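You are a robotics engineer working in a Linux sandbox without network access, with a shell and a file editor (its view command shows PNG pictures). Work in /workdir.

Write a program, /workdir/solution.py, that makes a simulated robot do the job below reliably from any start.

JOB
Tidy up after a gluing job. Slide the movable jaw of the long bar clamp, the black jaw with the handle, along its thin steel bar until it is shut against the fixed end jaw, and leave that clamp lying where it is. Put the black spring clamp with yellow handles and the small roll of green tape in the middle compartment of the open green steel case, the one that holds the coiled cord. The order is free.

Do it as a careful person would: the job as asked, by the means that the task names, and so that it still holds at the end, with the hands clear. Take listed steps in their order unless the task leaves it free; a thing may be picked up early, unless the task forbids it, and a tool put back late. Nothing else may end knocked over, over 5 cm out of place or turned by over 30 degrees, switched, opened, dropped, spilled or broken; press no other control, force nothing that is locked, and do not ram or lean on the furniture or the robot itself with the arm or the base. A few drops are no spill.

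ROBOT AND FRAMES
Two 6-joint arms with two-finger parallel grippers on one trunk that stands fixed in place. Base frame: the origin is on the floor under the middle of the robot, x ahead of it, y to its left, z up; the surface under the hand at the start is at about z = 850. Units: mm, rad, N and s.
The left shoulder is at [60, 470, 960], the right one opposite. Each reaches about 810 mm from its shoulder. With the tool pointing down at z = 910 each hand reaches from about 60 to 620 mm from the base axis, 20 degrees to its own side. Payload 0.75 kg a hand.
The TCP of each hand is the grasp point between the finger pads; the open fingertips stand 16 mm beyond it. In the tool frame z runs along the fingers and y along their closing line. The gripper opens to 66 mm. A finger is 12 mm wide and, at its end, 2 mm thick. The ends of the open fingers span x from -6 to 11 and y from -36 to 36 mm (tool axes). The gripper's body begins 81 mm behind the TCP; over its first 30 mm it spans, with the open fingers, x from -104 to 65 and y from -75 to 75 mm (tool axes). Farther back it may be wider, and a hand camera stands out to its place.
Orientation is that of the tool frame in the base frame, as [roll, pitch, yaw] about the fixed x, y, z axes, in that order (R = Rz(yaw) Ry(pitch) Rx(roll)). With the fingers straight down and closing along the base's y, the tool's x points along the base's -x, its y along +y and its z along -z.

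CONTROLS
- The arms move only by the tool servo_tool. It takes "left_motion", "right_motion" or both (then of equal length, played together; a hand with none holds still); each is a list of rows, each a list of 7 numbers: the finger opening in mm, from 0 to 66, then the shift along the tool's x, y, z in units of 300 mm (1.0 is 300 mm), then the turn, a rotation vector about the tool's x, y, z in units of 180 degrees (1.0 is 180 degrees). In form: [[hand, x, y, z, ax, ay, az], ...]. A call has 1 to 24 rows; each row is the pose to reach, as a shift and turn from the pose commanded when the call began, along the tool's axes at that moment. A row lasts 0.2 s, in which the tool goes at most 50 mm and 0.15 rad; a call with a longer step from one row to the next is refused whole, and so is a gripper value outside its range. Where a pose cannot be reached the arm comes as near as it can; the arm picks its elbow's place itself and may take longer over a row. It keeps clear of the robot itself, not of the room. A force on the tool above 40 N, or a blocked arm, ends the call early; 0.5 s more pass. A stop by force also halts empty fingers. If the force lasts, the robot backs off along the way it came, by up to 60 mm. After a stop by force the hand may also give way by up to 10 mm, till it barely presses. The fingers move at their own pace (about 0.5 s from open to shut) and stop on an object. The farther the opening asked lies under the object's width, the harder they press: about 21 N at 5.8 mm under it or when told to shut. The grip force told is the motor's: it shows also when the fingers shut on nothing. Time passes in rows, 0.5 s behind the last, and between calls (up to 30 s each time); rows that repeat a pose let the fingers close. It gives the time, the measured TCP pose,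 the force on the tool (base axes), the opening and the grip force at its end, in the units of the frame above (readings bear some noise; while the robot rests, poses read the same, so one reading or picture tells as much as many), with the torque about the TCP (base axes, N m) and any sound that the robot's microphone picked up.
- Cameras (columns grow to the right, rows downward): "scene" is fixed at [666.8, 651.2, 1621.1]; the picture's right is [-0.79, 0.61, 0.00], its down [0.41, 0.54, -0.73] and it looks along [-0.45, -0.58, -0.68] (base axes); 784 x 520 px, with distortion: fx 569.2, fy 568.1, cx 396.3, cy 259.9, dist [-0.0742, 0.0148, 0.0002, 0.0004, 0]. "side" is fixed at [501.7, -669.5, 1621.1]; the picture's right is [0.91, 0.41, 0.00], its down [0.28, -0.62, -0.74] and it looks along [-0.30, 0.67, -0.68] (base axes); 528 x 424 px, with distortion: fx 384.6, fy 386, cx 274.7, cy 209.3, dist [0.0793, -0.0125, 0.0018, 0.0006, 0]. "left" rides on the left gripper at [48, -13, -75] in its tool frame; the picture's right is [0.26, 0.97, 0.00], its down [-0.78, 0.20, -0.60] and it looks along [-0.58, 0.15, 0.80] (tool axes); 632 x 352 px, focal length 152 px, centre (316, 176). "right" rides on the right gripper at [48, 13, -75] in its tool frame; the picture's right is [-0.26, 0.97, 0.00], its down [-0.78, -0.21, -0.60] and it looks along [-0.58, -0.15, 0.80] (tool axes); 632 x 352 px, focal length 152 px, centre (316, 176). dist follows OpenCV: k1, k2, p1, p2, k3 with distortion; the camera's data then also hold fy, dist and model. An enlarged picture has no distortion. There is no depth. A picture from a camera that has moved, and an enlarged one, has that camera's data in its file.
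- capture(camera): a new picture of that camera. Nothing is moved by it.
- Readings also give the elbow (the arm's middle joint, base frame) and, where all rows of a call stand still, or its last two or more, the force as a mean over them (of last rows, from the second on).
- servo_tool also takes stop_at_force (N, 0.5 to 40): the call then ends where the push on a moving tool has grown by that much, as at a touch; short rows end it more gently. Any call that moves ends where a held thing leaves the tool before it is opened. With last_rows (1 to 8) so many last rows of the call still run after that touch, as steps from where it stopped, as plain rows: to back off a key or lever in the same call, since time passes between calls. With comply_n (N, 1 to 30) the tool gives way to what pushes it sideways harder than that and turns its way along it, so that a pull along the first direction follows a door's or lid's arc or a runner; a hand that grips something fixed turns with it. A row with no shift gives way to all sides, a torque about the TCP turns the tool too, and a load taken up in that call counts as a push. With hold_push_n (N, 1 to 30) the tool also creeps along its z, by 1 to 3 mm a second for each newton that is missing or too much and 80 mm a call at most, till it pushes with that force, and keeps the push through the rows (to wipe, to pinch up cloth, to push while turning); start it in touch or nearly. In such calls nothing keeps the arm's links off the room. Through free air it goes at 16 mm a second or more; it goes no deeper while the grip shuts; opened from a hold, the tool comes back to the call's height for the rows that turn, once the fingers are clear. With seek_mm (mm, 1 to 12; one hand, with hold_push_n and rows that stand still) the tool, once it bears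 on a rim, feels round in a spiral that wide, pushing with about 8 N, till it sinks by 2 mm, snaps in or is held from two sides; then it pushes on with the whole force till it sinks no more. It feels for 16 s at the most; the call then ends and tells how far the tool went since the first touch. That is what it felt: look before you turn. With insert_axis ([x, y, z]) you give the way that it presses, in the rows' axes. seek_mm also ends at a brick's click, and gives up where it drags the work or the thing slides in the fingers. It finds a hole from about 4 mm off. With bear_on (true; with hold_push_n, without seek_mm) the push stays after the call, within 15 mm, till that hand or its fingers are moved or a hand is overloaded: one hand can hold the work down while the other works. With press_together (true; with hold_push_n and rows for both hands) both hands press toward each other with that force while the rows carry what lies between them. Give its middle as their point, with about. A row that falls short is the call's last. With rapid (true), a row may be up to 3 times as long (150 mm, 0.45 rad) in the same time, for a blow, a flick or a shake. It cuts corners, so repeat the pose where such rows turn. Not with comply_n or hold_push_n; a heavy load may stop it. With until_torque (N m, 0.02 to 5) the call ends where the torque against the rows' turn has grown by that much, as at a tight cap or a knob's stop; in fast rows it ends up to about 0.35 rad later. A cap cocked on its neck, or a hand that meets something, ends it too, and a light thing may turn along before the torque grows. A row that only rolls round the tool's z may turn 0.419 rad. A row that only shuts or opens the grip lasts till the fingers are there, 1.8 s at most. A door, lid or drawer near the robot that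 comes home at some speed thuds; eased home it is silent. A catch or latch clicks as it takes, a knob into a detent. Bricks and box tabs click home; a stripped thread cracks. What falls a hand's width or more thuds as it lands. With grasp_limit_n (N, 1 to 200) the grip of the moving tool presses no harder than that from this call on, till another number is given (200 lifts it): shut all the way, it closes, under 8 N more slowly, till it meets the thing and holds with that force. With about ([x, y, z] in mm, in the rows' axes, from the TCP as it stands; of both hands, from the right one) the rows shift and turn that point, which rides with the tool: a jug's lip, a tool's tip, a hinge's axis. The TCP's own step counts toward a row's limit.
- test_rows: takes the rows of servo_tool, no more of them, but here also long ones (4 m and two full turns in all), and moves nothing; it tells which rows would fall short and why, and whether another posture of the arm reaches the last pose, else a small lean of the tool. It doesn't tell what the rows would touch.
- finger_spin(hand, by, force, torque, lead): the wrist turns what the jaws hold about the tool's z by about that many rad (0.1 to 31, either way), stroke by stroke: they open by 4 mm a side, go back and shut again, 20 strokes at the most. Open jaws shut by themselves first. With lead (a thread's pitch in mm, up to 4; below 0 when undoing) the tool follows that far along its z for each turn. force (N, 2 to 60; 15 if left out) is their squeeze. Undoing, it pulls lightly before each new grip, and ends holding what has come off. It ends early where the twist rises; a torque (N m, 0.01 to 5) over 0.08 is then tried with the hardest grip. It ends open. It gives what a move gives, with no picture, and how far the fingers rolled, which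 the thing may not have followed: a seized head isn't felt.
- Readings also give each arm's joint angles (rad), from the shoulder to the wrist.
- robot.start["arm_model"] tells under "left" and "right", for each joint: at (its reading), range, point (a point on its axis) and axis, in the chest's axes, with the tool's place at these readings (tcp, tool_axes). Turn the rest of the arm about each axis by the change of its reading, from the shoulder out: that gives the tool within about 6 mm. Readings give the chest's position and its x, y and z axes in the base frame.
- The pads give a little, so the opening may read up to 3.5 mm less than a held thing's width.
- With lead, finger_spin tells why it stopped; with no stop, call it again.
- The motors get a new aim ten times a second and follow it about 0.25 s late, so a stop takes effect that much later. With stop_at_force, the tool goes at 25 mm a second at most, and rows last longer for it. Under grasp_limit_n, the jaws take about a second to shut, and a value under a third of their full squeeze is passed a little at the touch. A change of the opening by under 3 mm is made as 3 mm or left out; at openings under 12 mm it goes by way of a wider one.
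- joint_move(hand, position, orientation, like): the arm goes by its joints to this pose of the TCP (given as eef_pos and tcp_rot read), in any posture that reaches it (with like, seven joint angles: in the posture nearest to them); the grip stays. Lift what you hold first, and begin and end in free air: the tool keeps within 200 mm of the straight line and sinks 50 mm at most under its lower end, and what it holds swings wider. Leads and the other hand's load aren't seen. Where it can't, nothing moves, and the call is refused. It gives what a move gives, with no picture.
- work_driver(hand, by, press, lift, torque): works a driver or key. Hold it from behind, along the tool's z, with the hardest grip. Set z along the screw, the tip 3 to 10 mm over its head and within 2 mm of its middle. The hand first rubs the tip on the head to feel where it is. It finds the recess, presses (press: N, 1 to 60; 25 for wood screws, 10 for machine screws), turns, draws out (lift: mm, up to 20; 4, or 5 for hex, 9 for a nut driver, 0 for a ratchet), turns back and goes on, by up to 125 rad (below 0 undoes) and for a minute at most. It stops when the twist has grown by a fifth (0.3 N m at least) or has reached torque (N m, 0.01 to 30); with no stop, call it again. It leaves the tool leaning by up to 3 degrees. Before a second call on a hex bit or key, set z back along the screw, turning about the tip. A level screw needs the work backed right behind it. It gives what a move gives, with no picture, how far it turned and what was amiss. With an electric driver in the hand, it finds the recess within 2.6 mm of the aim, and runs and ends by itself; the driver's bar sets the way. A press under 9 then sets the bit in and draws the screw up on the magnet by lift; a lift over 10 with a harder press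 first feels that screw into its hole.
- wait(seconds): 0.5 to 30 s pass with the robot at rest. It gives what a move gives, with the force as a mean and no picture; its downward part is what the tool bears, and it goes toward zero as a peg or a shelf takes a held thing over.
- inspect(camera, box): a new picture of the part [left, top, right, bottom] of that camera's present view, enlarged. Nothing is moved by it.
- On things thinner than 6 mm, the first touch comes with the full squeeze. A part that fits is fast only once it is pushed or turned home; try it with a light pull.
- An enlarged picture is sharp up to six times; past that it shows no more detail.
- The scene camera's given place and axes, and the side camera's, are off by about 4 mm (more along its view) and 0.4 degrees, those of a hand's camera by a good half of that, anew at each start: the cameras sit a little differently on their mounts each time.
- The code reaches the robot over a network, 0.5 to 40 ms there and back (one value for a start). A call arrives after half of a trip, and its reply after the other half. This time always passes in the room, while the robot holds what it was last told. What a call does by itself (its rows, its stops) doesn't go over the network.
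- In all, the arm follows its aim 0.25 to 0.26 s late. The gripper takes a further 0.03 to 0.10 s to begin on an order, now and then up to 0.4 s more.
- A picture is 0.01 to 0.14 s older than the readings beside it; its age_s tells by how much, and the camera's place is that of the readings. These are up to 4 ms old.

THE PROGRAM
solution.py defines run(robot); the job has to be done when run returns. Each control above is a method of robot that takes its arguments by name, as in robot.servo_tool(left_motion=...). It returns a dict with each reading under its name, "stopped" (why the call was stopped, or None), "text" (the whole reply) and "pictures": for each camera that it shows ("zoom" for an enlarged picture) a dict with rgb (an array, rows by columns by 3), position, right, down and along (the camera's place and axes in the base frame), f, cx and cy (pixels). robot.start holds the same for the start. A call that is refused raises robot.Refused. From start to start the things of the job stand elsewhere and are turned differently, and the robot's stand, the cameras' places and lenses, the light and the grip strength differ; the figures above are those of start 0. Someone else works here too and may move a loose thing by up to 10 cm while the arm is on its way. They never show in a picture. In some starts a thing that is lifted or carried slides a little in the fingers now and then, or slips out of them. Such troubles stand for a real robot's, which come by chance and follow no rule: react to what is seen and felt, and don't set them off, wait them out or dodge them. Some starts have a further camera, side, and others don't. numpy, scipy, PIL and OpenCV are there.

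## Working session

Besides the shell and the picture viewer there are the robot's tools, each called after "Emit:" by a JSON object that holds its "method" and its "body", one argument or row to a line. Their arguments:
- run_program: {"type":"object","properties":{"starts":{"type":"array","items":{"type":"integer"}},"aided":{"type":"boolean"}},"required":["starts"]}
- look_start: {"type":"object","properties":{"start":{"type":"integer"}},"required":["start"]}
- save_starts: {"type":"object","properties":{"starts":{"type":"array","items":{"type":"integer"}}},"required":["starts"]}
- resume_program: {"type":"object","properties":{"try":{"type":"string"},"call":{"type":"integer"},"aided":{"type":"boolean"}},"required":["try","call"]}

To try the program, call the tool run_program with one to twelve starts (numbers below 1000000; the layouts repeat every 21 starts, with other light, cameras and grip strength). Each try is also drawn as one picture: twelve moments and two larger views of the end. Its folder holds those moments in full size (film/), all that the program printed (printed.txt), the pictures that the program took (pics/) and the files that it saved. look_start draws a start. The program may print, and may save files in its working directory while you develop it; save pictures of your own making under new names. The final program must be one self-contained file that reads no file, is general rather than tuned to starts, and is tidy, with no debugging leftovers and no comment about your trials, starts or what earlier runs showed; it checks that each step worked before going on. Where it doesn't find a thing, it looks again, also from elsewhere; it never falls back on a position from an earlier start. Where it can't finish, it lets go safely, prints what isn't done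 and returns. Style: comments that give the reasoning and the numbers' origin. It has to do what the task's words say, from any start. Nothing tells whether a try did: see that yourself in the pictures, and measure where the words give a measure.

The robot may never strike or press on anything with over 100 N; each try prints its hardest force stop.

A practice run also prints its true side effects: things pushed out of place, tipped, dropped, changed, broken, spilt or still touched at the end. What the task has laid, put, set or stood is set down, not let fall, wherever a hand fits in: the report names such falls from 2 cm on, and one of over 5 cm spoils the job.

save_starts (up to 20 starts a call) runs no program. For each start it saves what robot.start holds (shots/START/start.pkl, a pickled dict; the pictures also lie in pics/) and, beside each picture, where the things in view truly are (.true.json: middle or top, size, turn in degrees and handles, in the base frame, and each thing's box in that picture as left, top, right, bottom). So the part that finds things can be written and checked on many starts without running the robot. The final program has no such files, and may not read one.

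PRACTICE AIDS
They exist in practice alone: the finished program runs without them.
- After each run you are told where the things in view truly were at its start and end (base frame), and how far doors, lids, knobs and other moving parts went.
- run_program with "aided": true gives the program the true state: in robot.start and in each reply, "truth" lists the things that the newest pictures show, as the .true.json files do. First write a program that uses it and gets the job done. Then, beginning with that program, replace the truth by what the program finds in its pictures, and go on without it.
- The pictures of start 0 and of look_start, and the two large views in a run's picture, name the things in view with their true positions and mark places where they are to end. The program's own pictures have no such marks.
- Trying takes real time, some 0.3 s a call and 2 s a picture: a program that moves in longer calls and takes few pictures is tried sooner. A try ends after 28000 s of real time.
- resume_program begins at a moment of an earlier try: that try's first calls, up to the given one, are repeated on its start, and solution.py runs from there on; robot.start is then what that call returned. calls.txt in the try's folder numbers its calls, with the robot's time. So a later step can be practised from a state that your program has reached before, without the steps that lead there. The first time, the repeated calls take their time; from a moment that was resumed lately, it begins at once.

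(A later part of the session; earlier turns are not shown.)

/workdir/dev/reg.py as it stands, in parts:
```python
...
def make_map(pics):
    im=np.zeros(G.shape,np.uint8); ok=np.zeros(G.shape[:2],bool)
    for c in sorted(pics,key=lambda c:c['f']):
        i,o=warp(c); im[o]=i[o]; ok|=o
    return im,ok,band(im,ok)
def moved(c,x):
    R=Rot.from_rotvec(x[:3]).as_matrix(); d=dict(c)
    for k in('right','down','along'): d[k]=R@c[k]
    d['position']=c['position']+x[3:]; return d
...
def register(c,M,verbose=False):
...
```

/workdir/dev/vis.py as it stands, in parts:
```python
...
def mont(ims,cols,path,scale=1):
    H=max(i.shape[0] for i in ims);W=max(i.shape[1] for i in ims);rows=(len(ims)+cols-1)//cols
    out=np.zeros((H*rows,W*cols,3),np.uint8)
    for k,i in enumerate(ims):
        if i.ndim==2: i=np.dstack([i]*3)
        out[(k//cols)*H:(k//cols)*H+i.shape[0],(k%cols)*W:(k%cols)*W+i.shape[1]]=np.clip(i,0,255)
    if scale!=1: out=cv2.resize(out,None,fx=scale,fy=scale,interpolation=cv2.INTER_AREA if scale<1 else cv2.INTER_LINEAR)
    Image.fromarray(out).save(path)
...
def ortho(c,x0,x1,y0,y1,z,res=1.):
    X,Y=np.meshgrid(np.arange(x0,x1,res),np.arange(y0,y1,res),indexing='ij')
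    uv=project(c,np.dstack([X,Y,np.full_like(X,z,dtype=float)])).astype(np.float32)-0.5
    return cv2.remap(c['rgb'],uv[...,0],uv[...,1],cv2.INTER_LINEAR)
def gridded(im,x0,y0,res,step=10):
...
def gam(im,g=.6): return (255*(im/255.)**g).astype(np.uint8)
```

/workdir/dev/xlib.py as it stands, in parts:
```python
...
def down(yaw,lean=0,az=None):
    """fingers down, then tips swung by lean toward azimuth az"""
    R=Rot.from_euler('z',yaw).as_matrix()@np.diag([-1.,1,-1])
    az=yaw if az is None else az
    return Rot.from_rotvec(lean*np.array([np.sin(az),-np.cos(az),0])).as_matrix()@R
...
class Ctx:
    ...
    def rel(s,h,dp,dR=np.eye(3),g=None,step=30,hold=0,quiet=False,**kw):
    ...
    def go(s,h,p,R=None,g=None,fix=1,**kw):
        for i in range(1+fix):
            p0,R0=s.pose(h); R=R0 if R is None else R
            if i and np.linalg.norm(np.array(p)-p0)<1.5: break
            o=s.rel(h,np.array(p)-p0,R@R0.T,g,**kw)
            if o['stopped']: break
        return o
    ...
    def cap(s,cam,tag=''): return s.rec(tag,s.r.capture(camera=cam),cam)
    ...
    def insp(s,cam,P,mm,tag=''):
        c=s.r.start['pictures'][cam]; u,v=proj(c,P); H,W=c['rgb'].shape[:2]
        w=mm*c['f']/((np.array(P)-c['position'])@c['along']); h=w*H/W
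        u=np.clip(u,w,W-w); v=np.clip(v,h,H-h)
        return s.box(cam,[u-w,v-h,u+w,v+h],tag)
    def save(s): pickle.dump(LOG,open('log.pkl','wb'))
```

View /workdir/dev/h.png

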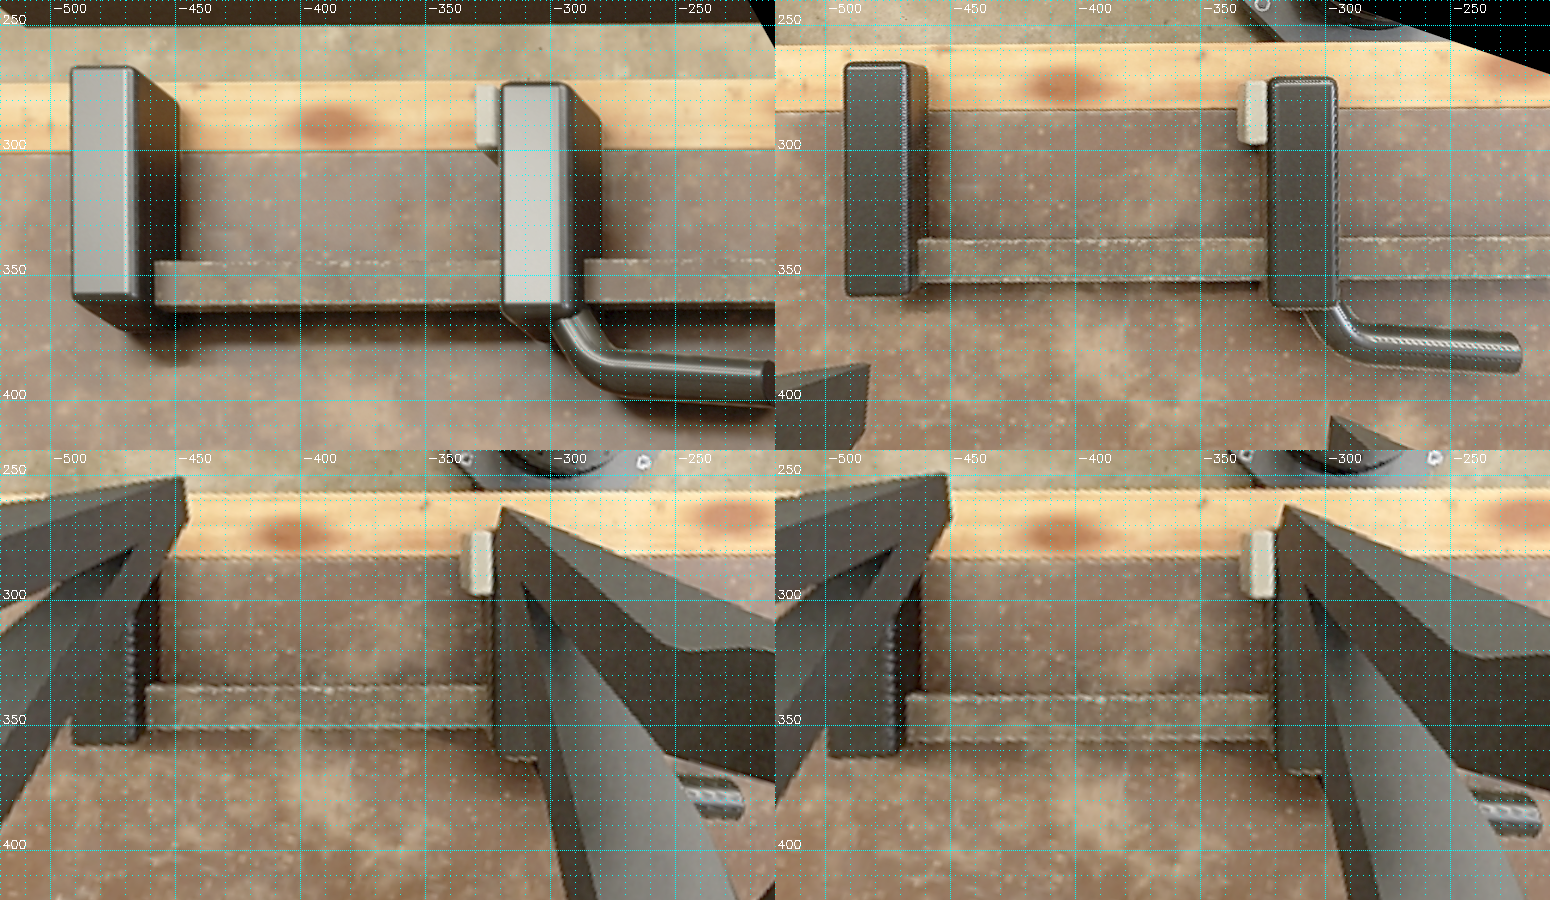

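```bash
cd /workdir; cat > dev/x3.py <<'E'
def run(robot):
    C=Ctx(robot); T=C.truth
    bar=np.array(T['bar clamp']['centre'])
    def show():
        print('   TRUTH',T['bar clamp']['centre'],T['bar clamp']['yaw'],T['bar clamp jaw']['now'])
    p=np.array([bar[0]+5,bar[1]+10,0])
    C.go('right',p+[0,0,960],down(0),g=0); C.cap('right','a')
    C.go('right',p+[0,0,876],down(0),step=10,fix=2); C.cap('right','b'); show()
    for i in range(9):
        C.rel('right',[0,-20,0],step=8); show()
        if i in(3,7): C.cap('right','c%d'%i); show()
    C.cap('right','d'); show()
    C.rel('right',[0,20,0],step=8); C.rel('right',[0,0,80]);C.cap('right','e'); show()
    C.save()
E
cat dev/xlib.py dev/x3.py > solution.py
```

```text
(no output)
```

Emit:
{"method": "run_program", "body": {
  "starts": [0],
  "aided": true
}}

```text
start 0: the program ran to its end; ended at 19 s after 21 calls; force stops 0; side effects: rack clamp was pushed out of place; picture: runs/006_start0/film.png
truly, at the start (base frame, mm): bar clamp jaw middle [330.0, -299.0, 864.0], slid to 100.0 (shut -35.0, open 300.0); spring clamp middle [474.0, 34.0, 862.0], turned -110.0 degrees; steel case middle bay top [367.0, 355.0, 854.0], turned -90.0 degrees; insulating tape middle [351.0, 42.0, 859.0], turned -125.0 degrees; steel drill case latch middle [254.0, 200.0, 902.0], turned to 172.0 degrees (shut 0.0, open 172.0); square battery catch middle [332.0, 177.0, 883.0], turned to -0.0 degrees (shut 0.0, open 7.0); square battery middle [351.0, 216.0, 883.0], turned 90.0 degrees; old cordless drill middle [456.0, 255.0, 883.0], turned 90.0 degrees; old cordless drill trigger middle [463.0, 254.0, 883.0], slid to -0.0 (shut 0.0, open 8.0); steel case handle middle [229.0, 347.0, 897.0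], turned to 28.2 degrees (shut 0.0, open 85.0); box charger plug middle [445.0, 305.0, 871.0], turned -174.0 degrees; box charger cord middle [365.0, 375.0, 871.0]; bar clamp middle [308.0, -284.0, 864.0], turned 0.0 degrees; steel drill case middle [406.0, 350.0, 896.0], turned -90.0 degrees; old cordless drill chuck middle [508.0, 362.0, 882.0], turned to 0.4 degrees (shut 0.0, open 360.0); sanding block middle [580.0, -150.0, 865.0], turned -10.0 degrees
truly, at the end (base frame, mm): bar clamp jaw middle [334.0, -466.0, 864.0], slid to 99.9 (shut -35.0, open 300.0); spring clamp middle [474.0, 34.0, 862.0], turned -110.0 degrees; steel case middle bay top [367.0, 355.0, 854.0], turned -90.0 degrees; insulating tape middle [351.0, 42.0, 859.0], turned -125.0 degrees; bar clamp middle [311.0, -452.0, 864.0], turned 5.0 degrees; steel drill case latch middle [254.0, 200.0, 902.0], turned to 172.0 degrees (shut 0.0, open 172.0); square battery catch middle [332.0, 177.0, 883.0], turned to -0.0 degrees (shut 0.0, open 7.0); hammer middle [580.0, -370.0, 866.0], turned -86.0 degrees; square battery middle [351.0, 216.0, 883.0], turned 90.0 degrees; old cordless drill middle [456.0, 255.0, 883.0], turned 90.0 degrees; tape measure middle [580.0, -650.0, 883.0], turned -70.0 degrees; old cordless drill trigger middle [463.0, 254.0, 883.0], slid to -0.0 (shut 0.0, open 8.0); steel case handle middle [229.0, 347.0, 897.0], turned to 28.2 degrees (shut 0.0, open 85.0); box charger plug middle [445.0, 305.0, 871.0], turned -174.0 degrees; pliers middle [692.0, -552.0, 858.0], turned -85.0 degrees; sanding block middle [580.0, -150.0, 865.0], turned -10.0 degrees
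truly, parts that move: bar clamp jaw slides from -35 (shut) to 300 (open) mm: 100 at the start, 99.9 to 100 on the way, 99.9 at the end; steel drill case latch turns from 0 (shut) to 172 (open) degrees: 172 at the start, 172 to 172 on the way, 172 at the end; square battery catch turns from 0 (shut) to 7 (open) degrees: -0 at the start, -0 to -0 on the way, -0 at the end; old cordless drill trigger slides from 0 (shut) to 8 (open) mm: -0 at the start, -0 to -0 on the way, -0 at the end; steel case handle turns from 0 (shut) to 85 (open) degrees: 28.2 at the start, 28.2 to 28.2 on the way, 28.2 at the end; old cordless drill chuck turns from 0 (shut) to 360 (open) degrees: 0.4 at the start, 0.4 to 0.4 on the way, 0.4 at the end
-> [ 313.3 -271.8  957.4] err [ 0.3  2.2 -2.6] [-0.2  0.8  0. ] F [11.2, 9.2, 2.6] w 0.0 14.2 None [] 2.4
MV right [-0.3 -2.2  2.6] -> [ 312.8 -274.7  958.3] err [-0.2 -0.7 -1.7] [0.2 0.  0.1] F [13.1, 10.2, 2.8] w 0.0 14.2 None [] 3.1
MV right [  0.2   0.7 -82.3] -> [ 315.4 -272.7  886.2] err [ 2.4  1.3 10.2] [ 1.1 -1.3  0.1] F [2.6, 2.1, 6.5] w 0.0 14.7 None [] 5.4
MV right [ -2.4  -1.3 -10.2] -> [ 313.5 -274.4  875.3] err [ 0.5 -0.4 -0.7] [-0.1 -0.1  0. ] F [1.5, -0.6, 5.1] w 0.0 14.9 None [] 6.3
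   TRUTH [308.0, -284.0, 864.0] 0.0 100.0
MV right [  0 -20   0] -> [ 310.4 -291.5  867.9] err [-3.1  2.9 -7.4] [-0.9  1.2 -0.1] F [10.4, 11.5, 0.5] w 0.0 14.8 None [] 7.5
   TRUTH [308.0, -287.0, 864.0] 0.0 100.0
MV right [  0 -20   0] -> [ 310.9 -311.   868. ] err [0.5 0.5 0.1] [ 0.2 -0.   0. ] F [11.6, 10.5, -0.7] w 0.0 15.0 None [] 8.6
   TRUTH [308.0, -307.0, 864.0] 1.0 100.0
MV right [  0 -20   0] -> [ 310.6 -331.2  868.2] err [-0.3 -0.2  0.2] [0.1 0.  0.1] F [9.8, 11.4, -0.1] w 0.0 15.5 None [] 9.7
   TRUTH [308.0, -327.0, 864.0] 3.0 100.0
MV right [  0 -20   0] -> [ 311.5 -351.6  868.7] err [ 0.9 -0.4  0.5] [-0.1  0.1  0.2] F [10.9, 9.5, -1.5] w 0.0 15.2 None [] 10.8
   TRUTH [309.0, -348.0, 864.0] 4.0 99.9
   TRUTH [309.0, -348.0, 864.0] 4.0 99.9
MV right [  0 -20   0] -> [ 311.6 -371.7  868.7] err [ 0.1 -0.1  0. ] [ 0.2  0.  -0.2] F [11.9, 8.4, 0.5] w 0.0 15.3 None [] 12.0
   TRUTH [309.0, -369.0, 864.0] 4.0 99.9
MV right [  0 -20   0] -> [ 311.2 -391.6  869.2] err [-0.4  0.1  0.5] [0.1 0.1 0. ] F [11.6, 6.7, -0.6] w 0.0 15.0 None [] 13.1
   TRUTH [310.0, -390.0, 864.0] 4.0 99.9
MV right [  0 -20   0] -> [ 311.2 -411.2  869.5] err [0.  0.4 0.3] [ 0.1 -0.  -0.1] F [12.8, 5.6, 0.3] w 0.0 14.8 None [] 14.2
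   TRUTH [310.0, -410.0, 864.0] 5.0 99.9
MV right [  0 -20   0] -> [ 311.3 -431.   868.9] err [ 0.1  0.2 -0.6] [ 0.1 -0.  -0. ] F [12.1, 5.7, 0.7] w 0.0 15.2 None [] 15.3
   TRUTH [310.0, -431.0, 864.0] 5.0 99.9
   TRUTH [310.0, -431.0, 864.0] 5.0 99.9
MV right [  0 -20   0] -> [ 311.5 -451.   869.1] err [0.2 0.  0.2] [ 0.1 -0.  -0. ] F [12.2, 2.9, -1.0] w 0.0 15.2 None [] 16.5
   TRUTH [310.0, -451.0, 864.0] 5.0 99.9
   TRUTH [310.0, -451.0, 864.0] 5.0 99.9
MV right [ 0 20  0] -> [ 309.7 -435.6  869.4] err [-1.8 -4.6  0.3] [-0.1 -0.1 -0.3] F [0.4, -0.8, -4.2] w 0.0 15.4 None [] 17.6
MV right [ 0  0 80] -> [ 306.5 -435.2  942.7] err [-3.2  0.4 -6.7] [-0.2  0.9  0.1] F [-0.1, -1.9, -10.1] w 0.0 15.6 None [] 18.7
   TRUTH [311.0, -452.0, 864.0] 5.0 99.9
```

```bash
cd /workdir/dev; cat > truecams.py <<'E'
import reg,json,glob
from reg import *
L=pickle.load(open('../runs/005_start11/log.pkl','rb'))
M=make_map([l['pic'] for l in L if l['cam']=='scene' and not l['tag'].startswith('grip')])
reg.fmask=lambda c:None
out={}
P=np.array([[330,-400,850],[450,0,850],[600,-300,850],[300,100,850.]])
offs=[]
for s in range(40):
    st=pickle.load(open(f'../shots/{s}/start.pkl','rb'))
    th={t['name']:t for f in glob.glob(f'../shots/{s}/pics/*.true.json') for t in json.load(open(f))['things']}
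    off=np.array(th['steel case middle bay']['top'])-[367,355,854]
    for cam in('scene','side'):
        c=dict(st['pictures'][cam]); c['position']=c['position']-off
        try: r=register(c,M)
        except Exception as e: r=None
        if r is None or r[1]<40: print(s,cam,'fail',r and r[1:3]); continue
        x=r[0]; c2=moved(c,x)
        d=(P-c['position'])@Rot.from_rotvec(x[:3]).as_matrix().T; Q=c2['position']+d*((850-c2['position'][2])/d[:,2:])
        offs.append(Q-P); out[s,cam]=(c2,off)
offs=np.array(offs); print(offs.mean(0).round(1),offs.std(0).round(1),np.abs(offs-offs.mean(0)).max(0).round(1),len(offs))
pickle.dump((out,P,offs.mean(0)),open('truecams.pkl','wb'))
E
time python3 truecams.py
```

```text
8 side fail (np.int64(10), 16)
[[ 2.6  1.3 -0. ]
 [-0.4  0.2  0. ]
 [ 0.9  2.4  0. ]
 [-0.6 -1.   0. ]] [[4.6 5.  0. ]
 [4.1 3.9 0. ]
 [4.3 4.4 0. ]
 [4.3 4.2 0. ]] [[11.9 13.9  0. ]
 [ 9.7  9.5  0. ]
 [11.4 11.7  0. ]
 [11.  11.2  0. ]] 79
real	1m27.078s
user	1m25.113s
sys	0m2.655s
```

```bash
cd /workdir/dev; cat > med.py <<'E'
from reg import *
import warnings; warnings.simplefilter('ignore')
out,P,m=pickle.load(open('truecams.pkl','rb'))
def med(z,x0,x1,y0,y1,res):
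    st=[]
    for (s,cam),(c,off) in out.items():
        if cam!='scene': continue
        im=ortho(c,x0,x1,y0,y1,z,res).astype(np.float32); im[im.sum(2)==0]=np.nan
        st.append(im)
    return np.nan_to_num(np.nanmedian(st,0))
if __name__=='__main__':
    ims=[gridded(gam(med(z,220,600,120,580,.6),.5),220,120,.6,10) for z in (855,915,930,943)]
    mont(ims,2,'h.png')
E
python3 med.py
```

```text
(no output)
```

View /workdir/dev/h.png

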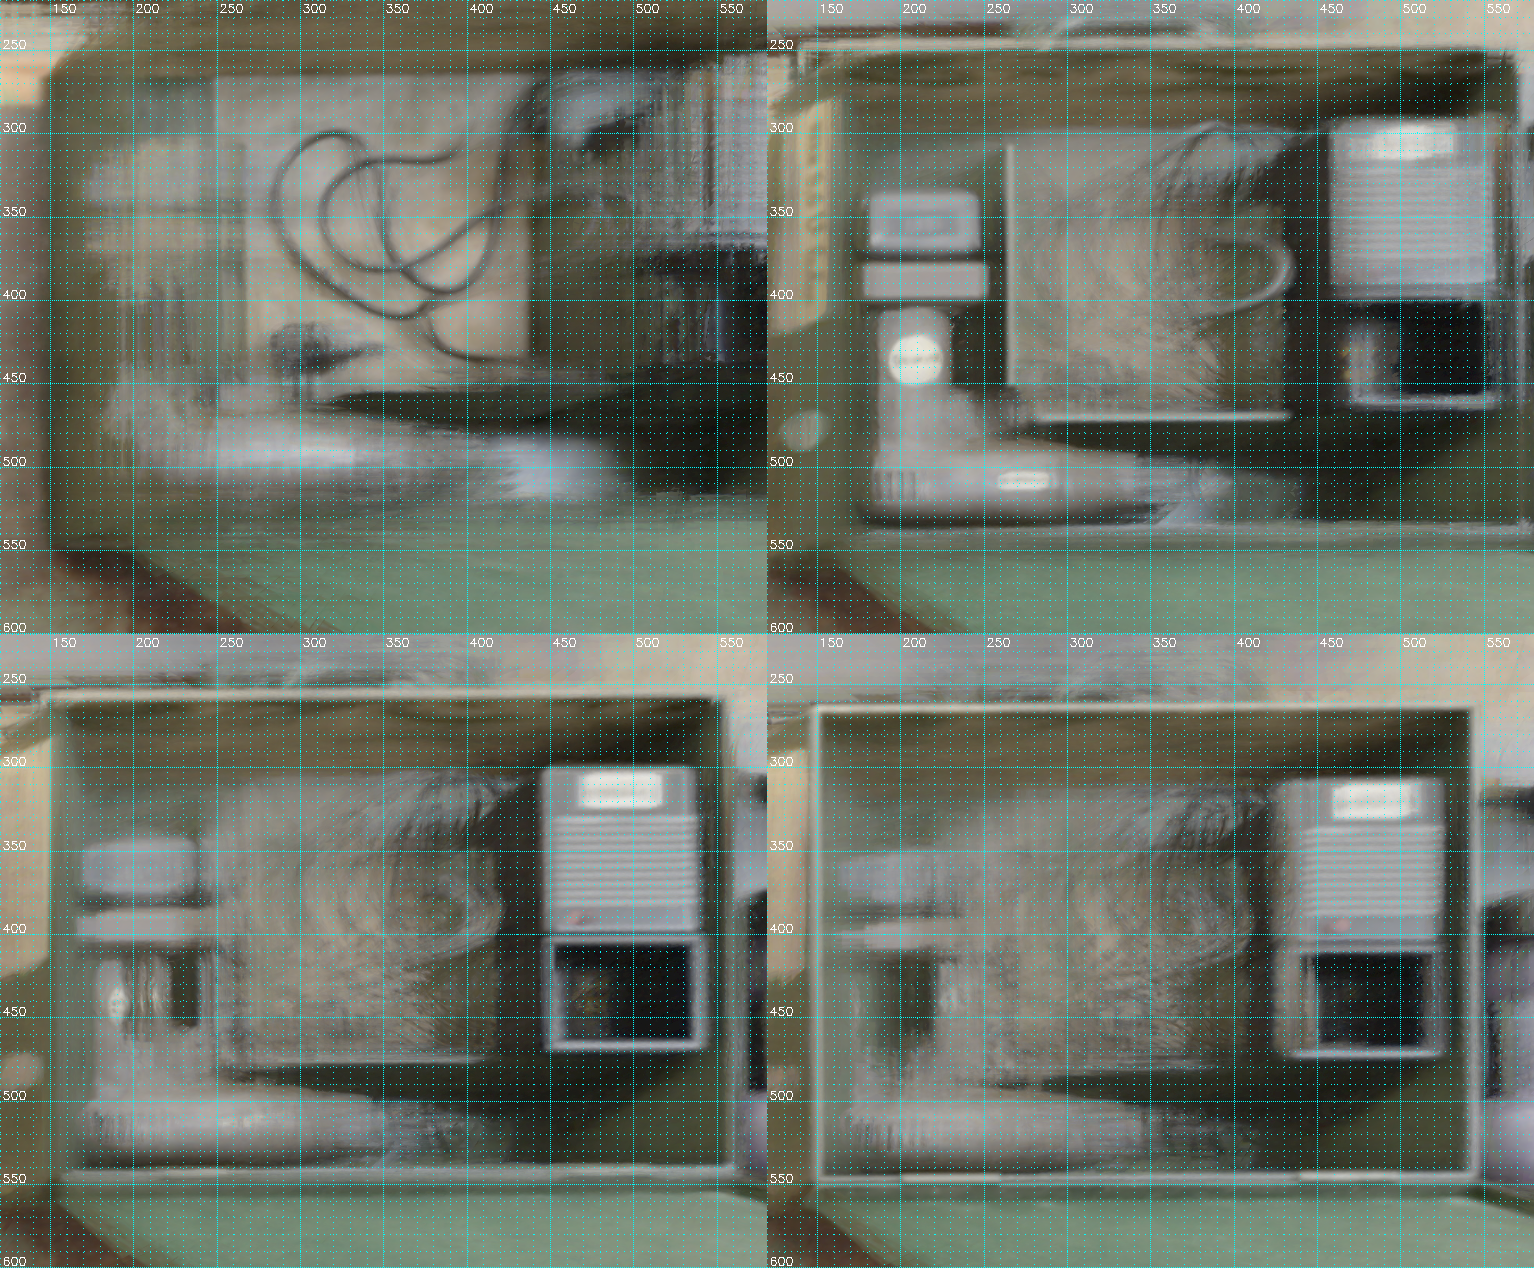

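```bash
cd /workdir/dev; python3 - <<'E'
from med import *
ims=[gridded(gam(med(z,255,480,255,460,.5),.6),255,255,.5,50) for z in (858,866,875,885,895,905)]
L=pickle.load(open('../runs/005_start11/log.pkl','rb'))
mont(ims,3,'h.png')
D={(l['tag']):l for l in L}
mont([gam(D['lz9']['pic']['rgb'],.7),gam(D['lz8']['pic']['rgb'],.7),gam(L[4]['pic']['rgb'][150:502,100:732],.7),gam(L[9]['pic']['rgb'][50:402],.7)],2,'h2.png')
E
```

```text
(no output)
```

View /workdir/dev/h.png

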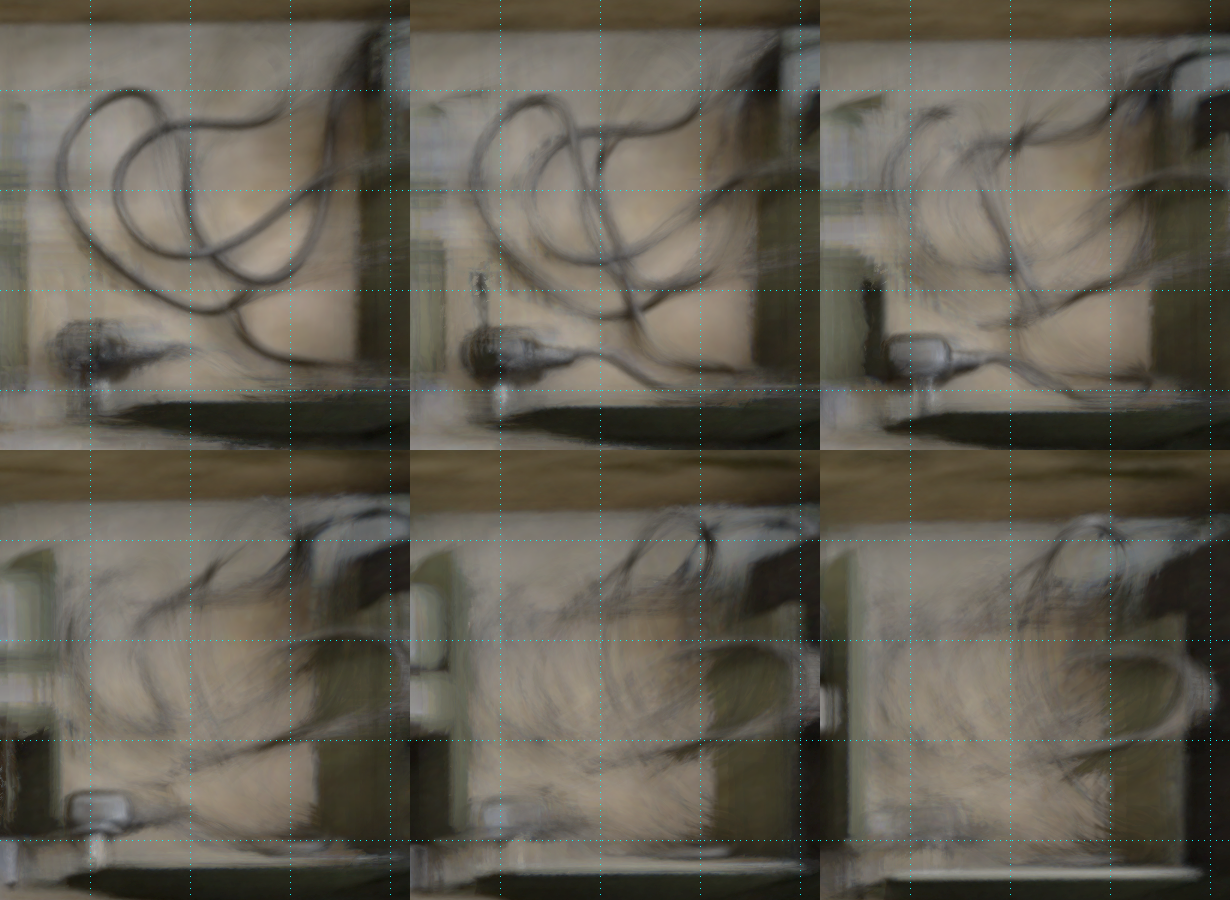

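View /workdir/dev/h2.png

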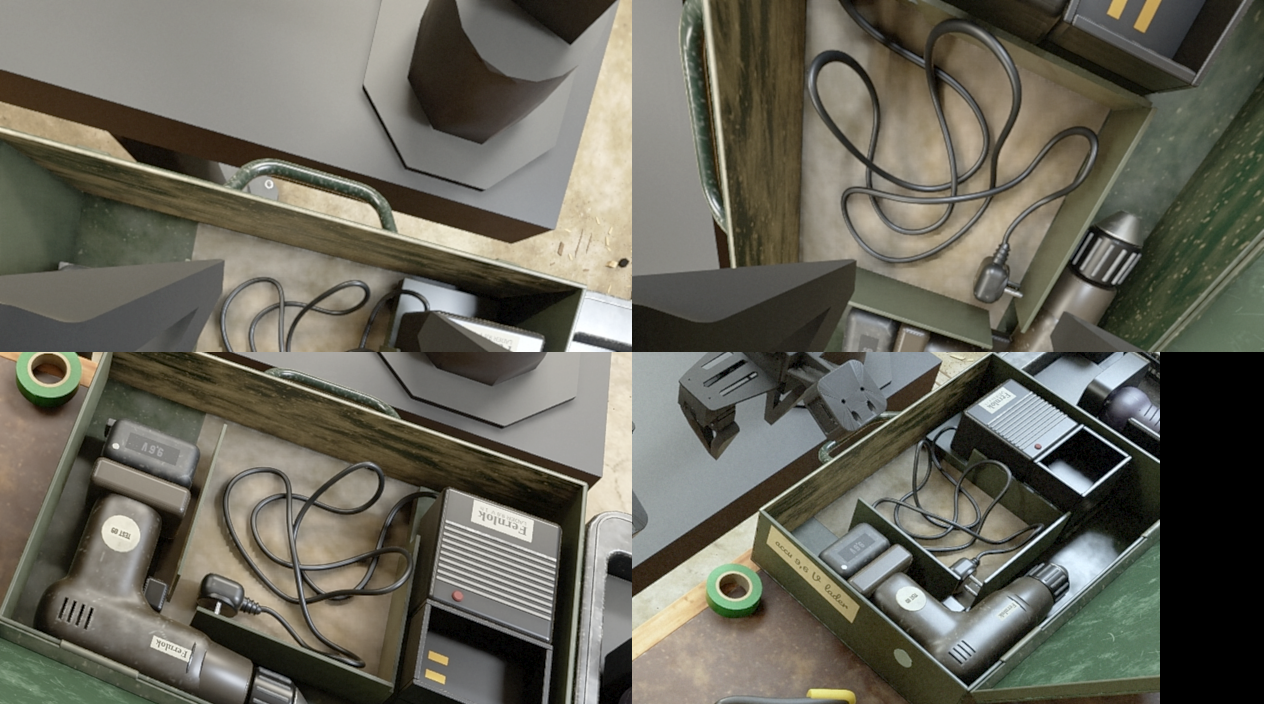

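```bash
cd /workdir/dev; cat > objmed.py <<'E'
from reg import *
import json,glob,warnings; warnings.simplefilter('ignore')
out,P,m=pickle.load(open('truecams.pkl','rb'))
def truth(s): return {t['name']:t for f in glob.glob(f'../shots/{s}/pics/*.true.json') for t in json.load(open(f))['things']}
def inframe(c,p,yaw):
    R=Rot.from_euler('z',-yaw).as_matrix(); d=dict(c)
    for k in('right','down','along'): d[k]=R@c[k]
    d['position']=R@(c['position']-[p[0],p[1],850]); return d
def pivot(t):
    y=np.radians(t['yaw']); return np.array(t['centre'][:2])+6*np.array([np.cos(y),np.sin(y)])-21*np.array([-np.sin(y),np.cos(y)]),y
if __name__=='__main__':
    cs=[]
    for (s,cam),(c,off) in out.items():
        p,y=pivot(truth(s)['spring clamp']); cs.append(inframe(c,p-off[:2],y))
    ims=[]
    for z in(12,22):
        st=np.array([ortho(c,-100,90,-60,60,z,.3) for c in cs],np.float32); st[st.sum(3)==0]=np.nan
        ims.append(gridded(gam(np.nanmedian(st,0),.7),-100,-60,.3))
    L=pickle.load(open('../runs/005_start11/log.pkl','rb')); D={(l['tag']):l for l in L}
    M=make_map([l['pic'] for l in L if l['cam']=='scene' and not l['tag'].startswith('grip')])
    p,y=pivot(truth(11)['spring clamp'])
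    x=register(D['l5']['pic'],M)[0]; c=moved(D['lz5']['pic'],x)
    x=register(D['l4']['pic'],M)[0]; c2=moved(D['lz4']['pic'],x)
    for k,z in((L[3]['pic'],12),(c,12),(c2,12),(L[8]['pic'],12)):
        k=inframe(k,p,y); print(k['position'])
        ims.append(gridded(gam(ortho(k,-100,90,-60,60,z,.3),.7),-100,-60,.3))
    mont(ims,3,'h.png')
E
python3 objmed.py
```

```text
[-430.61542052  106.30413035  914.9       ]
[  -2.61507223 -122.6742522   262.31609672]
[ 27.61005615 -22.07367352 202.7306066 ]
[103.73317603 464.14652213 914.8       ]
```

View /workdir/dev/h.png

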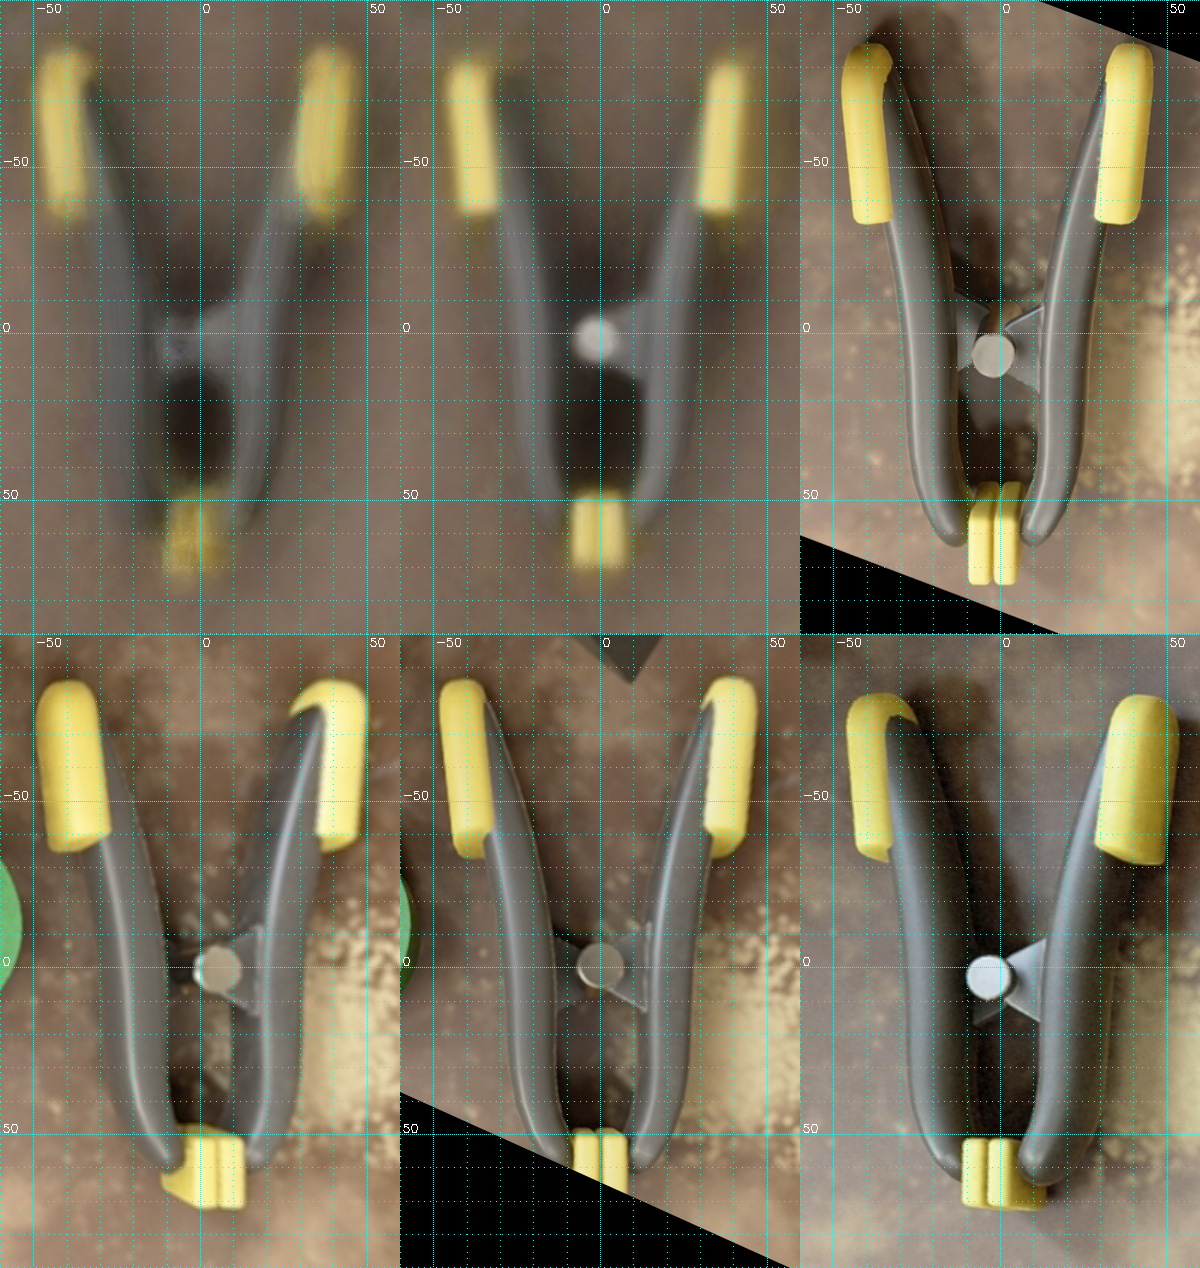

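```bash
cd /workdir; cat > dev/x4.py <<'E'
def run(robot):
    C=Ctx(robot); T=C.truth
    def show(*ns):
        for n in ns: print('   TRUTH',n,{k:v for k,v in T[n].items() if k in('centre','yaw','tilt','foot_top_z','now','top_z','corners')})
    import functools
    rel=C.rel; C.rel=lambda *a,**k: rel(*a,**{'quiet':True,**k})
    def say(t,h='left'): print(t,C.last[h+'_eef_pos'],C.last[h+'_contact_force'],C.last[h+'_grip_width'],C.last[h+'_grip_force'],C.last['stopped'])
    bar=np.array(T['bar clamp']['centre']); bay=np.array(T['steel case middle bay']['top'])
    C.insp('scene',bar+[80,100,0],300,'m');C.insp('scene',bar+[120,350,0],300,'m')
    C.go('right',[260,-400,1050],down(0),fix=0)
    tp=np.array(T['insulating tape']['centre'])
    C.go('left',[tp[0],tp[1]-23,960],down(0),g=34); C.cap('left','t0'); tp=np.array(T['insulating tape']['centre'])
    C.go('left',[tp[0],tp[1]-23,910],down(0),g=34); C.cap('left','t1')
    C.go('left',[tp[0],tp[1]-23,873],down(0),step=8,fix=2); say('down'); C.cap('left','t2')
    C.rel('left',[0,0,0],g=0); say('shut'); C.cap('left','t3')
    C.go('left',[tp[0],tp[1]-23,990],fix=0); say('up'); C.cap('left','t4'); show('insulating tape')
    C.go('left',[bay[0]+15,bay[1]+20,990]); C.cap('left','t5'); show('insulating tape')
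    for z in(930,905,885):
        C.go('left',[bay[0]+15,bay[1]+20,z],step=8,stop_at_force=15); say('low'); C.cap('left','t6'); show('insulating tape','box charger cord')
    C.rel('left',[0,0,0],g=34,hold=2); C.go('left',[bay[0]+15,bay[1]+20,1000],fix=0);C.cap('left','t7'); show('insulating tape','box charger cord')
    t=T['spring clamp']; y=np.radians(t['yaw']); p=np.array(t['centre'][:2])+12*np.array([np.cos(y),np.sin(y)])-21*np.array([-np.sin(y),np.cos(y)])
    yaw=y-np.pi
    C.go('left',[p[0]-20,p[1]+20,1000],down(yaw),g=66,fix=0)
    C.go('left',[*p,920],down(yaw)); C.cap('left','c0')
    C.go('left',[*p,873],down(yaw),step=8,fix=2); say('down'); C.cap('left','c1'); show('spring clamp')
    C.rel('left',[0,0,0],g=0); say('shut'); C.cap('left','c2')
    C.go('left',[p[0]-20,p[1]+20,990],fix=0); say('up'); C.cap('left','c3'); show('spring clamp')
    C.go('left',[bay[0]-10,bay[1]-25,990],down(.2)); C.cap('left','c4'); show('spring clamp')
    for z in(915,895,882):
        C.go('left',[bay[0]-10,bay[1]-25,z],step=8,stop_at_force=15); say('low'); C.cap('left','c5'); show('spring clamp','box charger cord')
    C.insp('scene',bay,200,'case')
    C.rel('left',[0,0,0],g=66,hold=2); C.go('left',[bay[0]-10,bay[1]-25,1020],fix=0);C.cap('left','c6'); show('spring clamp','insulating tape','box charger cord','box charger plug')
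    R=down(-np.pi/2,.55); q=np.array([bar[0]+33,bar[1]+185,0])
    C.go('left',q+[0,60,1020],R,g=50,fix=0); C.go('left',q+[0,20,910],R); C.cap('left','b0')
    C.go('left',q+[0,6,875],R,step=8,fix=2); say('down'); C.rel('left',[0,0,0],g=0); say('shut'); C.cap('left','b1'); show('bar clamp')
    p=np.array([bar[0]+10,bar[1]+10,0])
    C.go('right',p+[0,0,960],down(0),g=0);C.go('right',p+[0,0,880],down(0),step=10,fix=2); C.cap('right','p0')
    for i in range(9):
        C.rel('right',[0,-20,0],step=8,stop_at_force=25); say('push','right'); say('   '); print(T['bar clamp']['centre'],T['bar clamp']['yaw'],T['bar clamp jaw']['now'])
    C.cap('right','p1')
    C.rel('right',[0,20,0],step=8); C.rel('right',[0,0,80]);C.rel('left',[0,0,0],g=50,hold=2); C.rel('left',[0,40,80]);C.cap('right','p2')
    C.save()
E
cat dev/xlib.py dev/x4.py > solution.py
```

```text
(no output)
```

Emit:
{"method": "run_program", "body": {
  "starts": [3],
  "aided": true
}}

```text
start 3: the program ran to its end; ended at 80 s after 85 calls; force stops 1, the hardest at 40 N; side effects: none; picture: runs/007_start3/film.png
truly, at the start (base frame, mm): bar clamp jaw middle [330.0, -300.0, 864.0], slid to 100.0 (shut -35.0, open 300.0); spring clamp middle [452.0, 66.0, 862.0], turned 151.0 degrees; steel case middle bay top [367.0, 355.0, 854.0], turned -90.0 degrees; insulating tape middle [303.0, 91.0, 859.0], turned 103.0 degrees; steel drill case latch middle [254.0, 200.0, 902.0], turned to 172.0 degrees (shut 0.0, open 172.0); square battery catch middle [332.0, 177.0, 883.0], turned to -0.0 degrees (shut 0.0, open 7.0); square battery middle [351.0, 216.0, 883.0], turned 90.0 degrees; old cordless drill middle [456.0, 255.0, 883.0], turned 90.0 degrees; old cordless drill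 trigger middle [463.0, 254.0, 883.0], slid to -0.0 (shut 0.0, open 8.0); steel case handle middle [229.0, 347.0, 897.0], turned to 28.2 degrees (shut 0.0, open 85.0); bar clamp middle [308.0, -284.0, 864.0], turned 0.0 degrees; box charger plug middle [446.0, 305.0, 871.0], turned -174.0 degrees; sanding block middle [580.0, -150.0, 865.0], turned -10.0 degrees; box charger cord middle [365.0, 375.0, 871.0]; steel drill case middle [406.0, 350.0, 896.0], turned -90.0 degrees; old cordless drill chuck middle [508.0, 362.0, 882.0], turned to 0.4 degrees (shut 0.0, open 360.0)
truly, at the end (base frame, mm): bar clamp jaw middle [337.0, -441.0, 864.0], slid to -35.0 (shut -35.0, open 300.0); spring clamp middle [471.0, 50.0, 862.0], turned 118.0 degrees; steel case middle bay top [367.0, 355.0, 854.0], turned -90.0 degrees; insulating tape middle [315.0, 2.0, 859.0], turned 102.0 degrees; bar clamp middle [309.0, -292.0, 860.0], turned 2.0 degrees; square battery catch middle [332.0, 177.0, 883.0], turned to -0.0 degrees (shut 0.0, open 7.0); sanding block middle [580.0, -150.0, 865.0], turned -10.0 degrees; square battery middle [351.0, 216.0, 883.0], turned 90.0 degrees; hammer middle [580.0, -370.0, 866.0], turned -86.0 degrees; old cordless drill middle [456.0, 255.0, 883.0], turned 90.0 degrees; old cordless drill trigger middle [463.0, 254.0, 883.0], slid to -0.0 (shut 0.0, open 8.0); sponge middle [670.0, -30.0, 866.0]; tape measure middle [580.0, -650.0, 883.0], turned -70.0 degrees; box charger plug middle [446.0, 305.0, 871.0], turned -136.0 degrees; pliers middle [692.0, -552.0, 858.0], turned -85.0 degrees; cross screwdriver middle [680.0, -310.0, 865.0], turned -82.0 degrees
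truly, parts that move: bar clamp jaw slides from -35 (shut) to 300 (open) mm: 100 at the start, -35 to 100 on the way, -35 at the end; steel drill case latch turns from 0 (shut) to 172 (open) degrees: 172 at the start, 172 to 172 on the way, 172 at the end; square battery catch turns from 0 (shut) to 7 (open) degrees: -0 at the start, -0 to -0 on the way, -0 at the end; old cordless drill trigger slides from 0 (shut) to 8 (open) mm: -0 at the start, -0 to -0 on the way, -0 at the end; steel case handle turns from 0 (shut) to 85 (open) degrees: 28.2 at the start, 28.2 to 28.4 on the way, 28.4 at the end; old cordless drill chuck turns from 0 (shut) to 360 (open) degrees: 0.4 at the start, 0.4 to 0.4 on the way, 0.4 at the end; steel drill case lid turns from 0 (shut) to 121 (open) degrees: 121 at the start, 121 to 121 on the way, 121 at the end
 290.0, 861.0]], 'top_z': 915.0}
low [355.8, 329.9, 881.2] [2.6, -2.6, 7.7] 0.0 23.2 None
   TRUTH spring clamp {'centre': [471.0, 50.0, 862.0], 'yaw': 118.0, 'tilt': 2, 'foot_top_z': [849.0, 876.0]}
   TRUTH box charger cord {'centre': [365.0, 374.0, 871.0], 'corners': [[454.0, 417.0, 891.0], [297.0, 460.0, 893.0], [305.0, 306.0, 857.0], [363.0, 290.0, 861.0]], 'top_z': 915.0}
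   TRUTH spring clamp {'centre': [471.0, 50.0, 862.0], 'yaw': 118.0, 'tilt': 2, 'foot_top_z': [849.0, 876.0]}
   TRUTH insulating tape {'centre': [315.0, 2.0, 859.0], 'yaw': 102.0, 'tilt': 0, 'foot_top_z': [850.0, 869.0]}
   TRUTH box charger cord {'centre': [359.0, 381.0, 871.0], 'corners': [[457.0, 417.0, 890.0], [297.0, 460.0, 893.0], [293.0, 323.0, 857.0], [436.0, 335.0, 871.0]], 'top_z': 918.0}
   TRUTH box charger plug {'centre': [446.0, 305.0, 871.0], 'yaw': -136.0, 'tilt': 90, 'foot_top_z': [854.0, 888.0]}
down [340.6, -93.2, 870.0] [-6.4, 13.3, -1.8] 49.9 0.2 None
shut [340.0, -93.9, 870.2] [0.2, 0.3, -0.5] 18.4 33.2 None
   TRUTH bar clamp {'centre': [307.0, -285.0, 864.0], 'yaw': 0.0, 'tilt': 90, 'foot_top_z': [850.0, 878.0]}
push [315.2, -291.8, 872.1] [9.2, 12.9, -1.0] 0.0 25.9 None
    [337.9, -96.0, 870.4] [-0.9, -2.1, 0.4] 18.2 33.0 None
[307.0, -287.0, 864.0] 1.0 98.0
push [315.3, -311.6, 872.3] [10.3, 12.8, 0.7] 0.0 25.3 None
    [337.8, -96.2, 870.4] [-0.7, -1.4, 0.3] 18.2 32.5 None
[307.0, -287.0, 864.0] 1.0 78.2
push [315.3, -332.1, 872.1] [13.2, 12.5, -0.5] 0.0 25.6 None
    [337.6, -96.3, 870.4] [-1.1, -1.1, -0.4] 18.2 32.7 None
[307.0, -287.0, 864.0] 1.0 57.8
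push [315.0, -352.9, 872.3] [12.3, 10.4, -2.2] 0.0 26.1 None
    [336.6, -96.6, 870.6] [-0.9, -2.4, -0.6] 18.2 33.0 None
[306.0, -288.0, 864.0] 1.0 37.5
push [315.1, -372.4, 872.4] [15.0, 11.0, -1.4] 0.0 26.1 None
    [336.5, -96.7, 870.7] [-0.7, -2.2, -0.5] 18.2 33.4 None
[306.0, -288.0, 864.0] 1.0 17.8
push [315.0, -392.8, 872.6] [13.9, 9.5, -3.2] 0.0 26.1 None
    [336.5, -96.8, 870.7] [0.3, -2.2, 0.8] 18.2 32.6 None
[306.0, -288.0, 864.0] 1.0 -2.5
push [315.6, -412.2, 872.6] [13.0, 7.5, 2.2] 0.0 25.7 None
    [336.4, -97.0, 870.8] [-0.2, -2.1, -0.4] 18.2 33.2 None
[306.0, -288.0, 864.0] 1.0 -22.1
push [315.0, -427.9, 873.3] [13.5, 14.3, -0.4] 0.0 25.6 None
    [333.0, -99.5, 871.5] [-2.8, -4.0, 0.2] 17.9 32.7 None
[305.0, -291.0, 865.0] 2.0 -35.0
push [315.3, -437.2, 874.4] [12.2, 27.5, -0.9] 0.0 25.3 None
    [324.5, -107.4, 874.5] [-3.8, -11.4, -3.7] 17.7 32.9 None
[302.0, -301.0, 866.0] 3.0 -35.0
```

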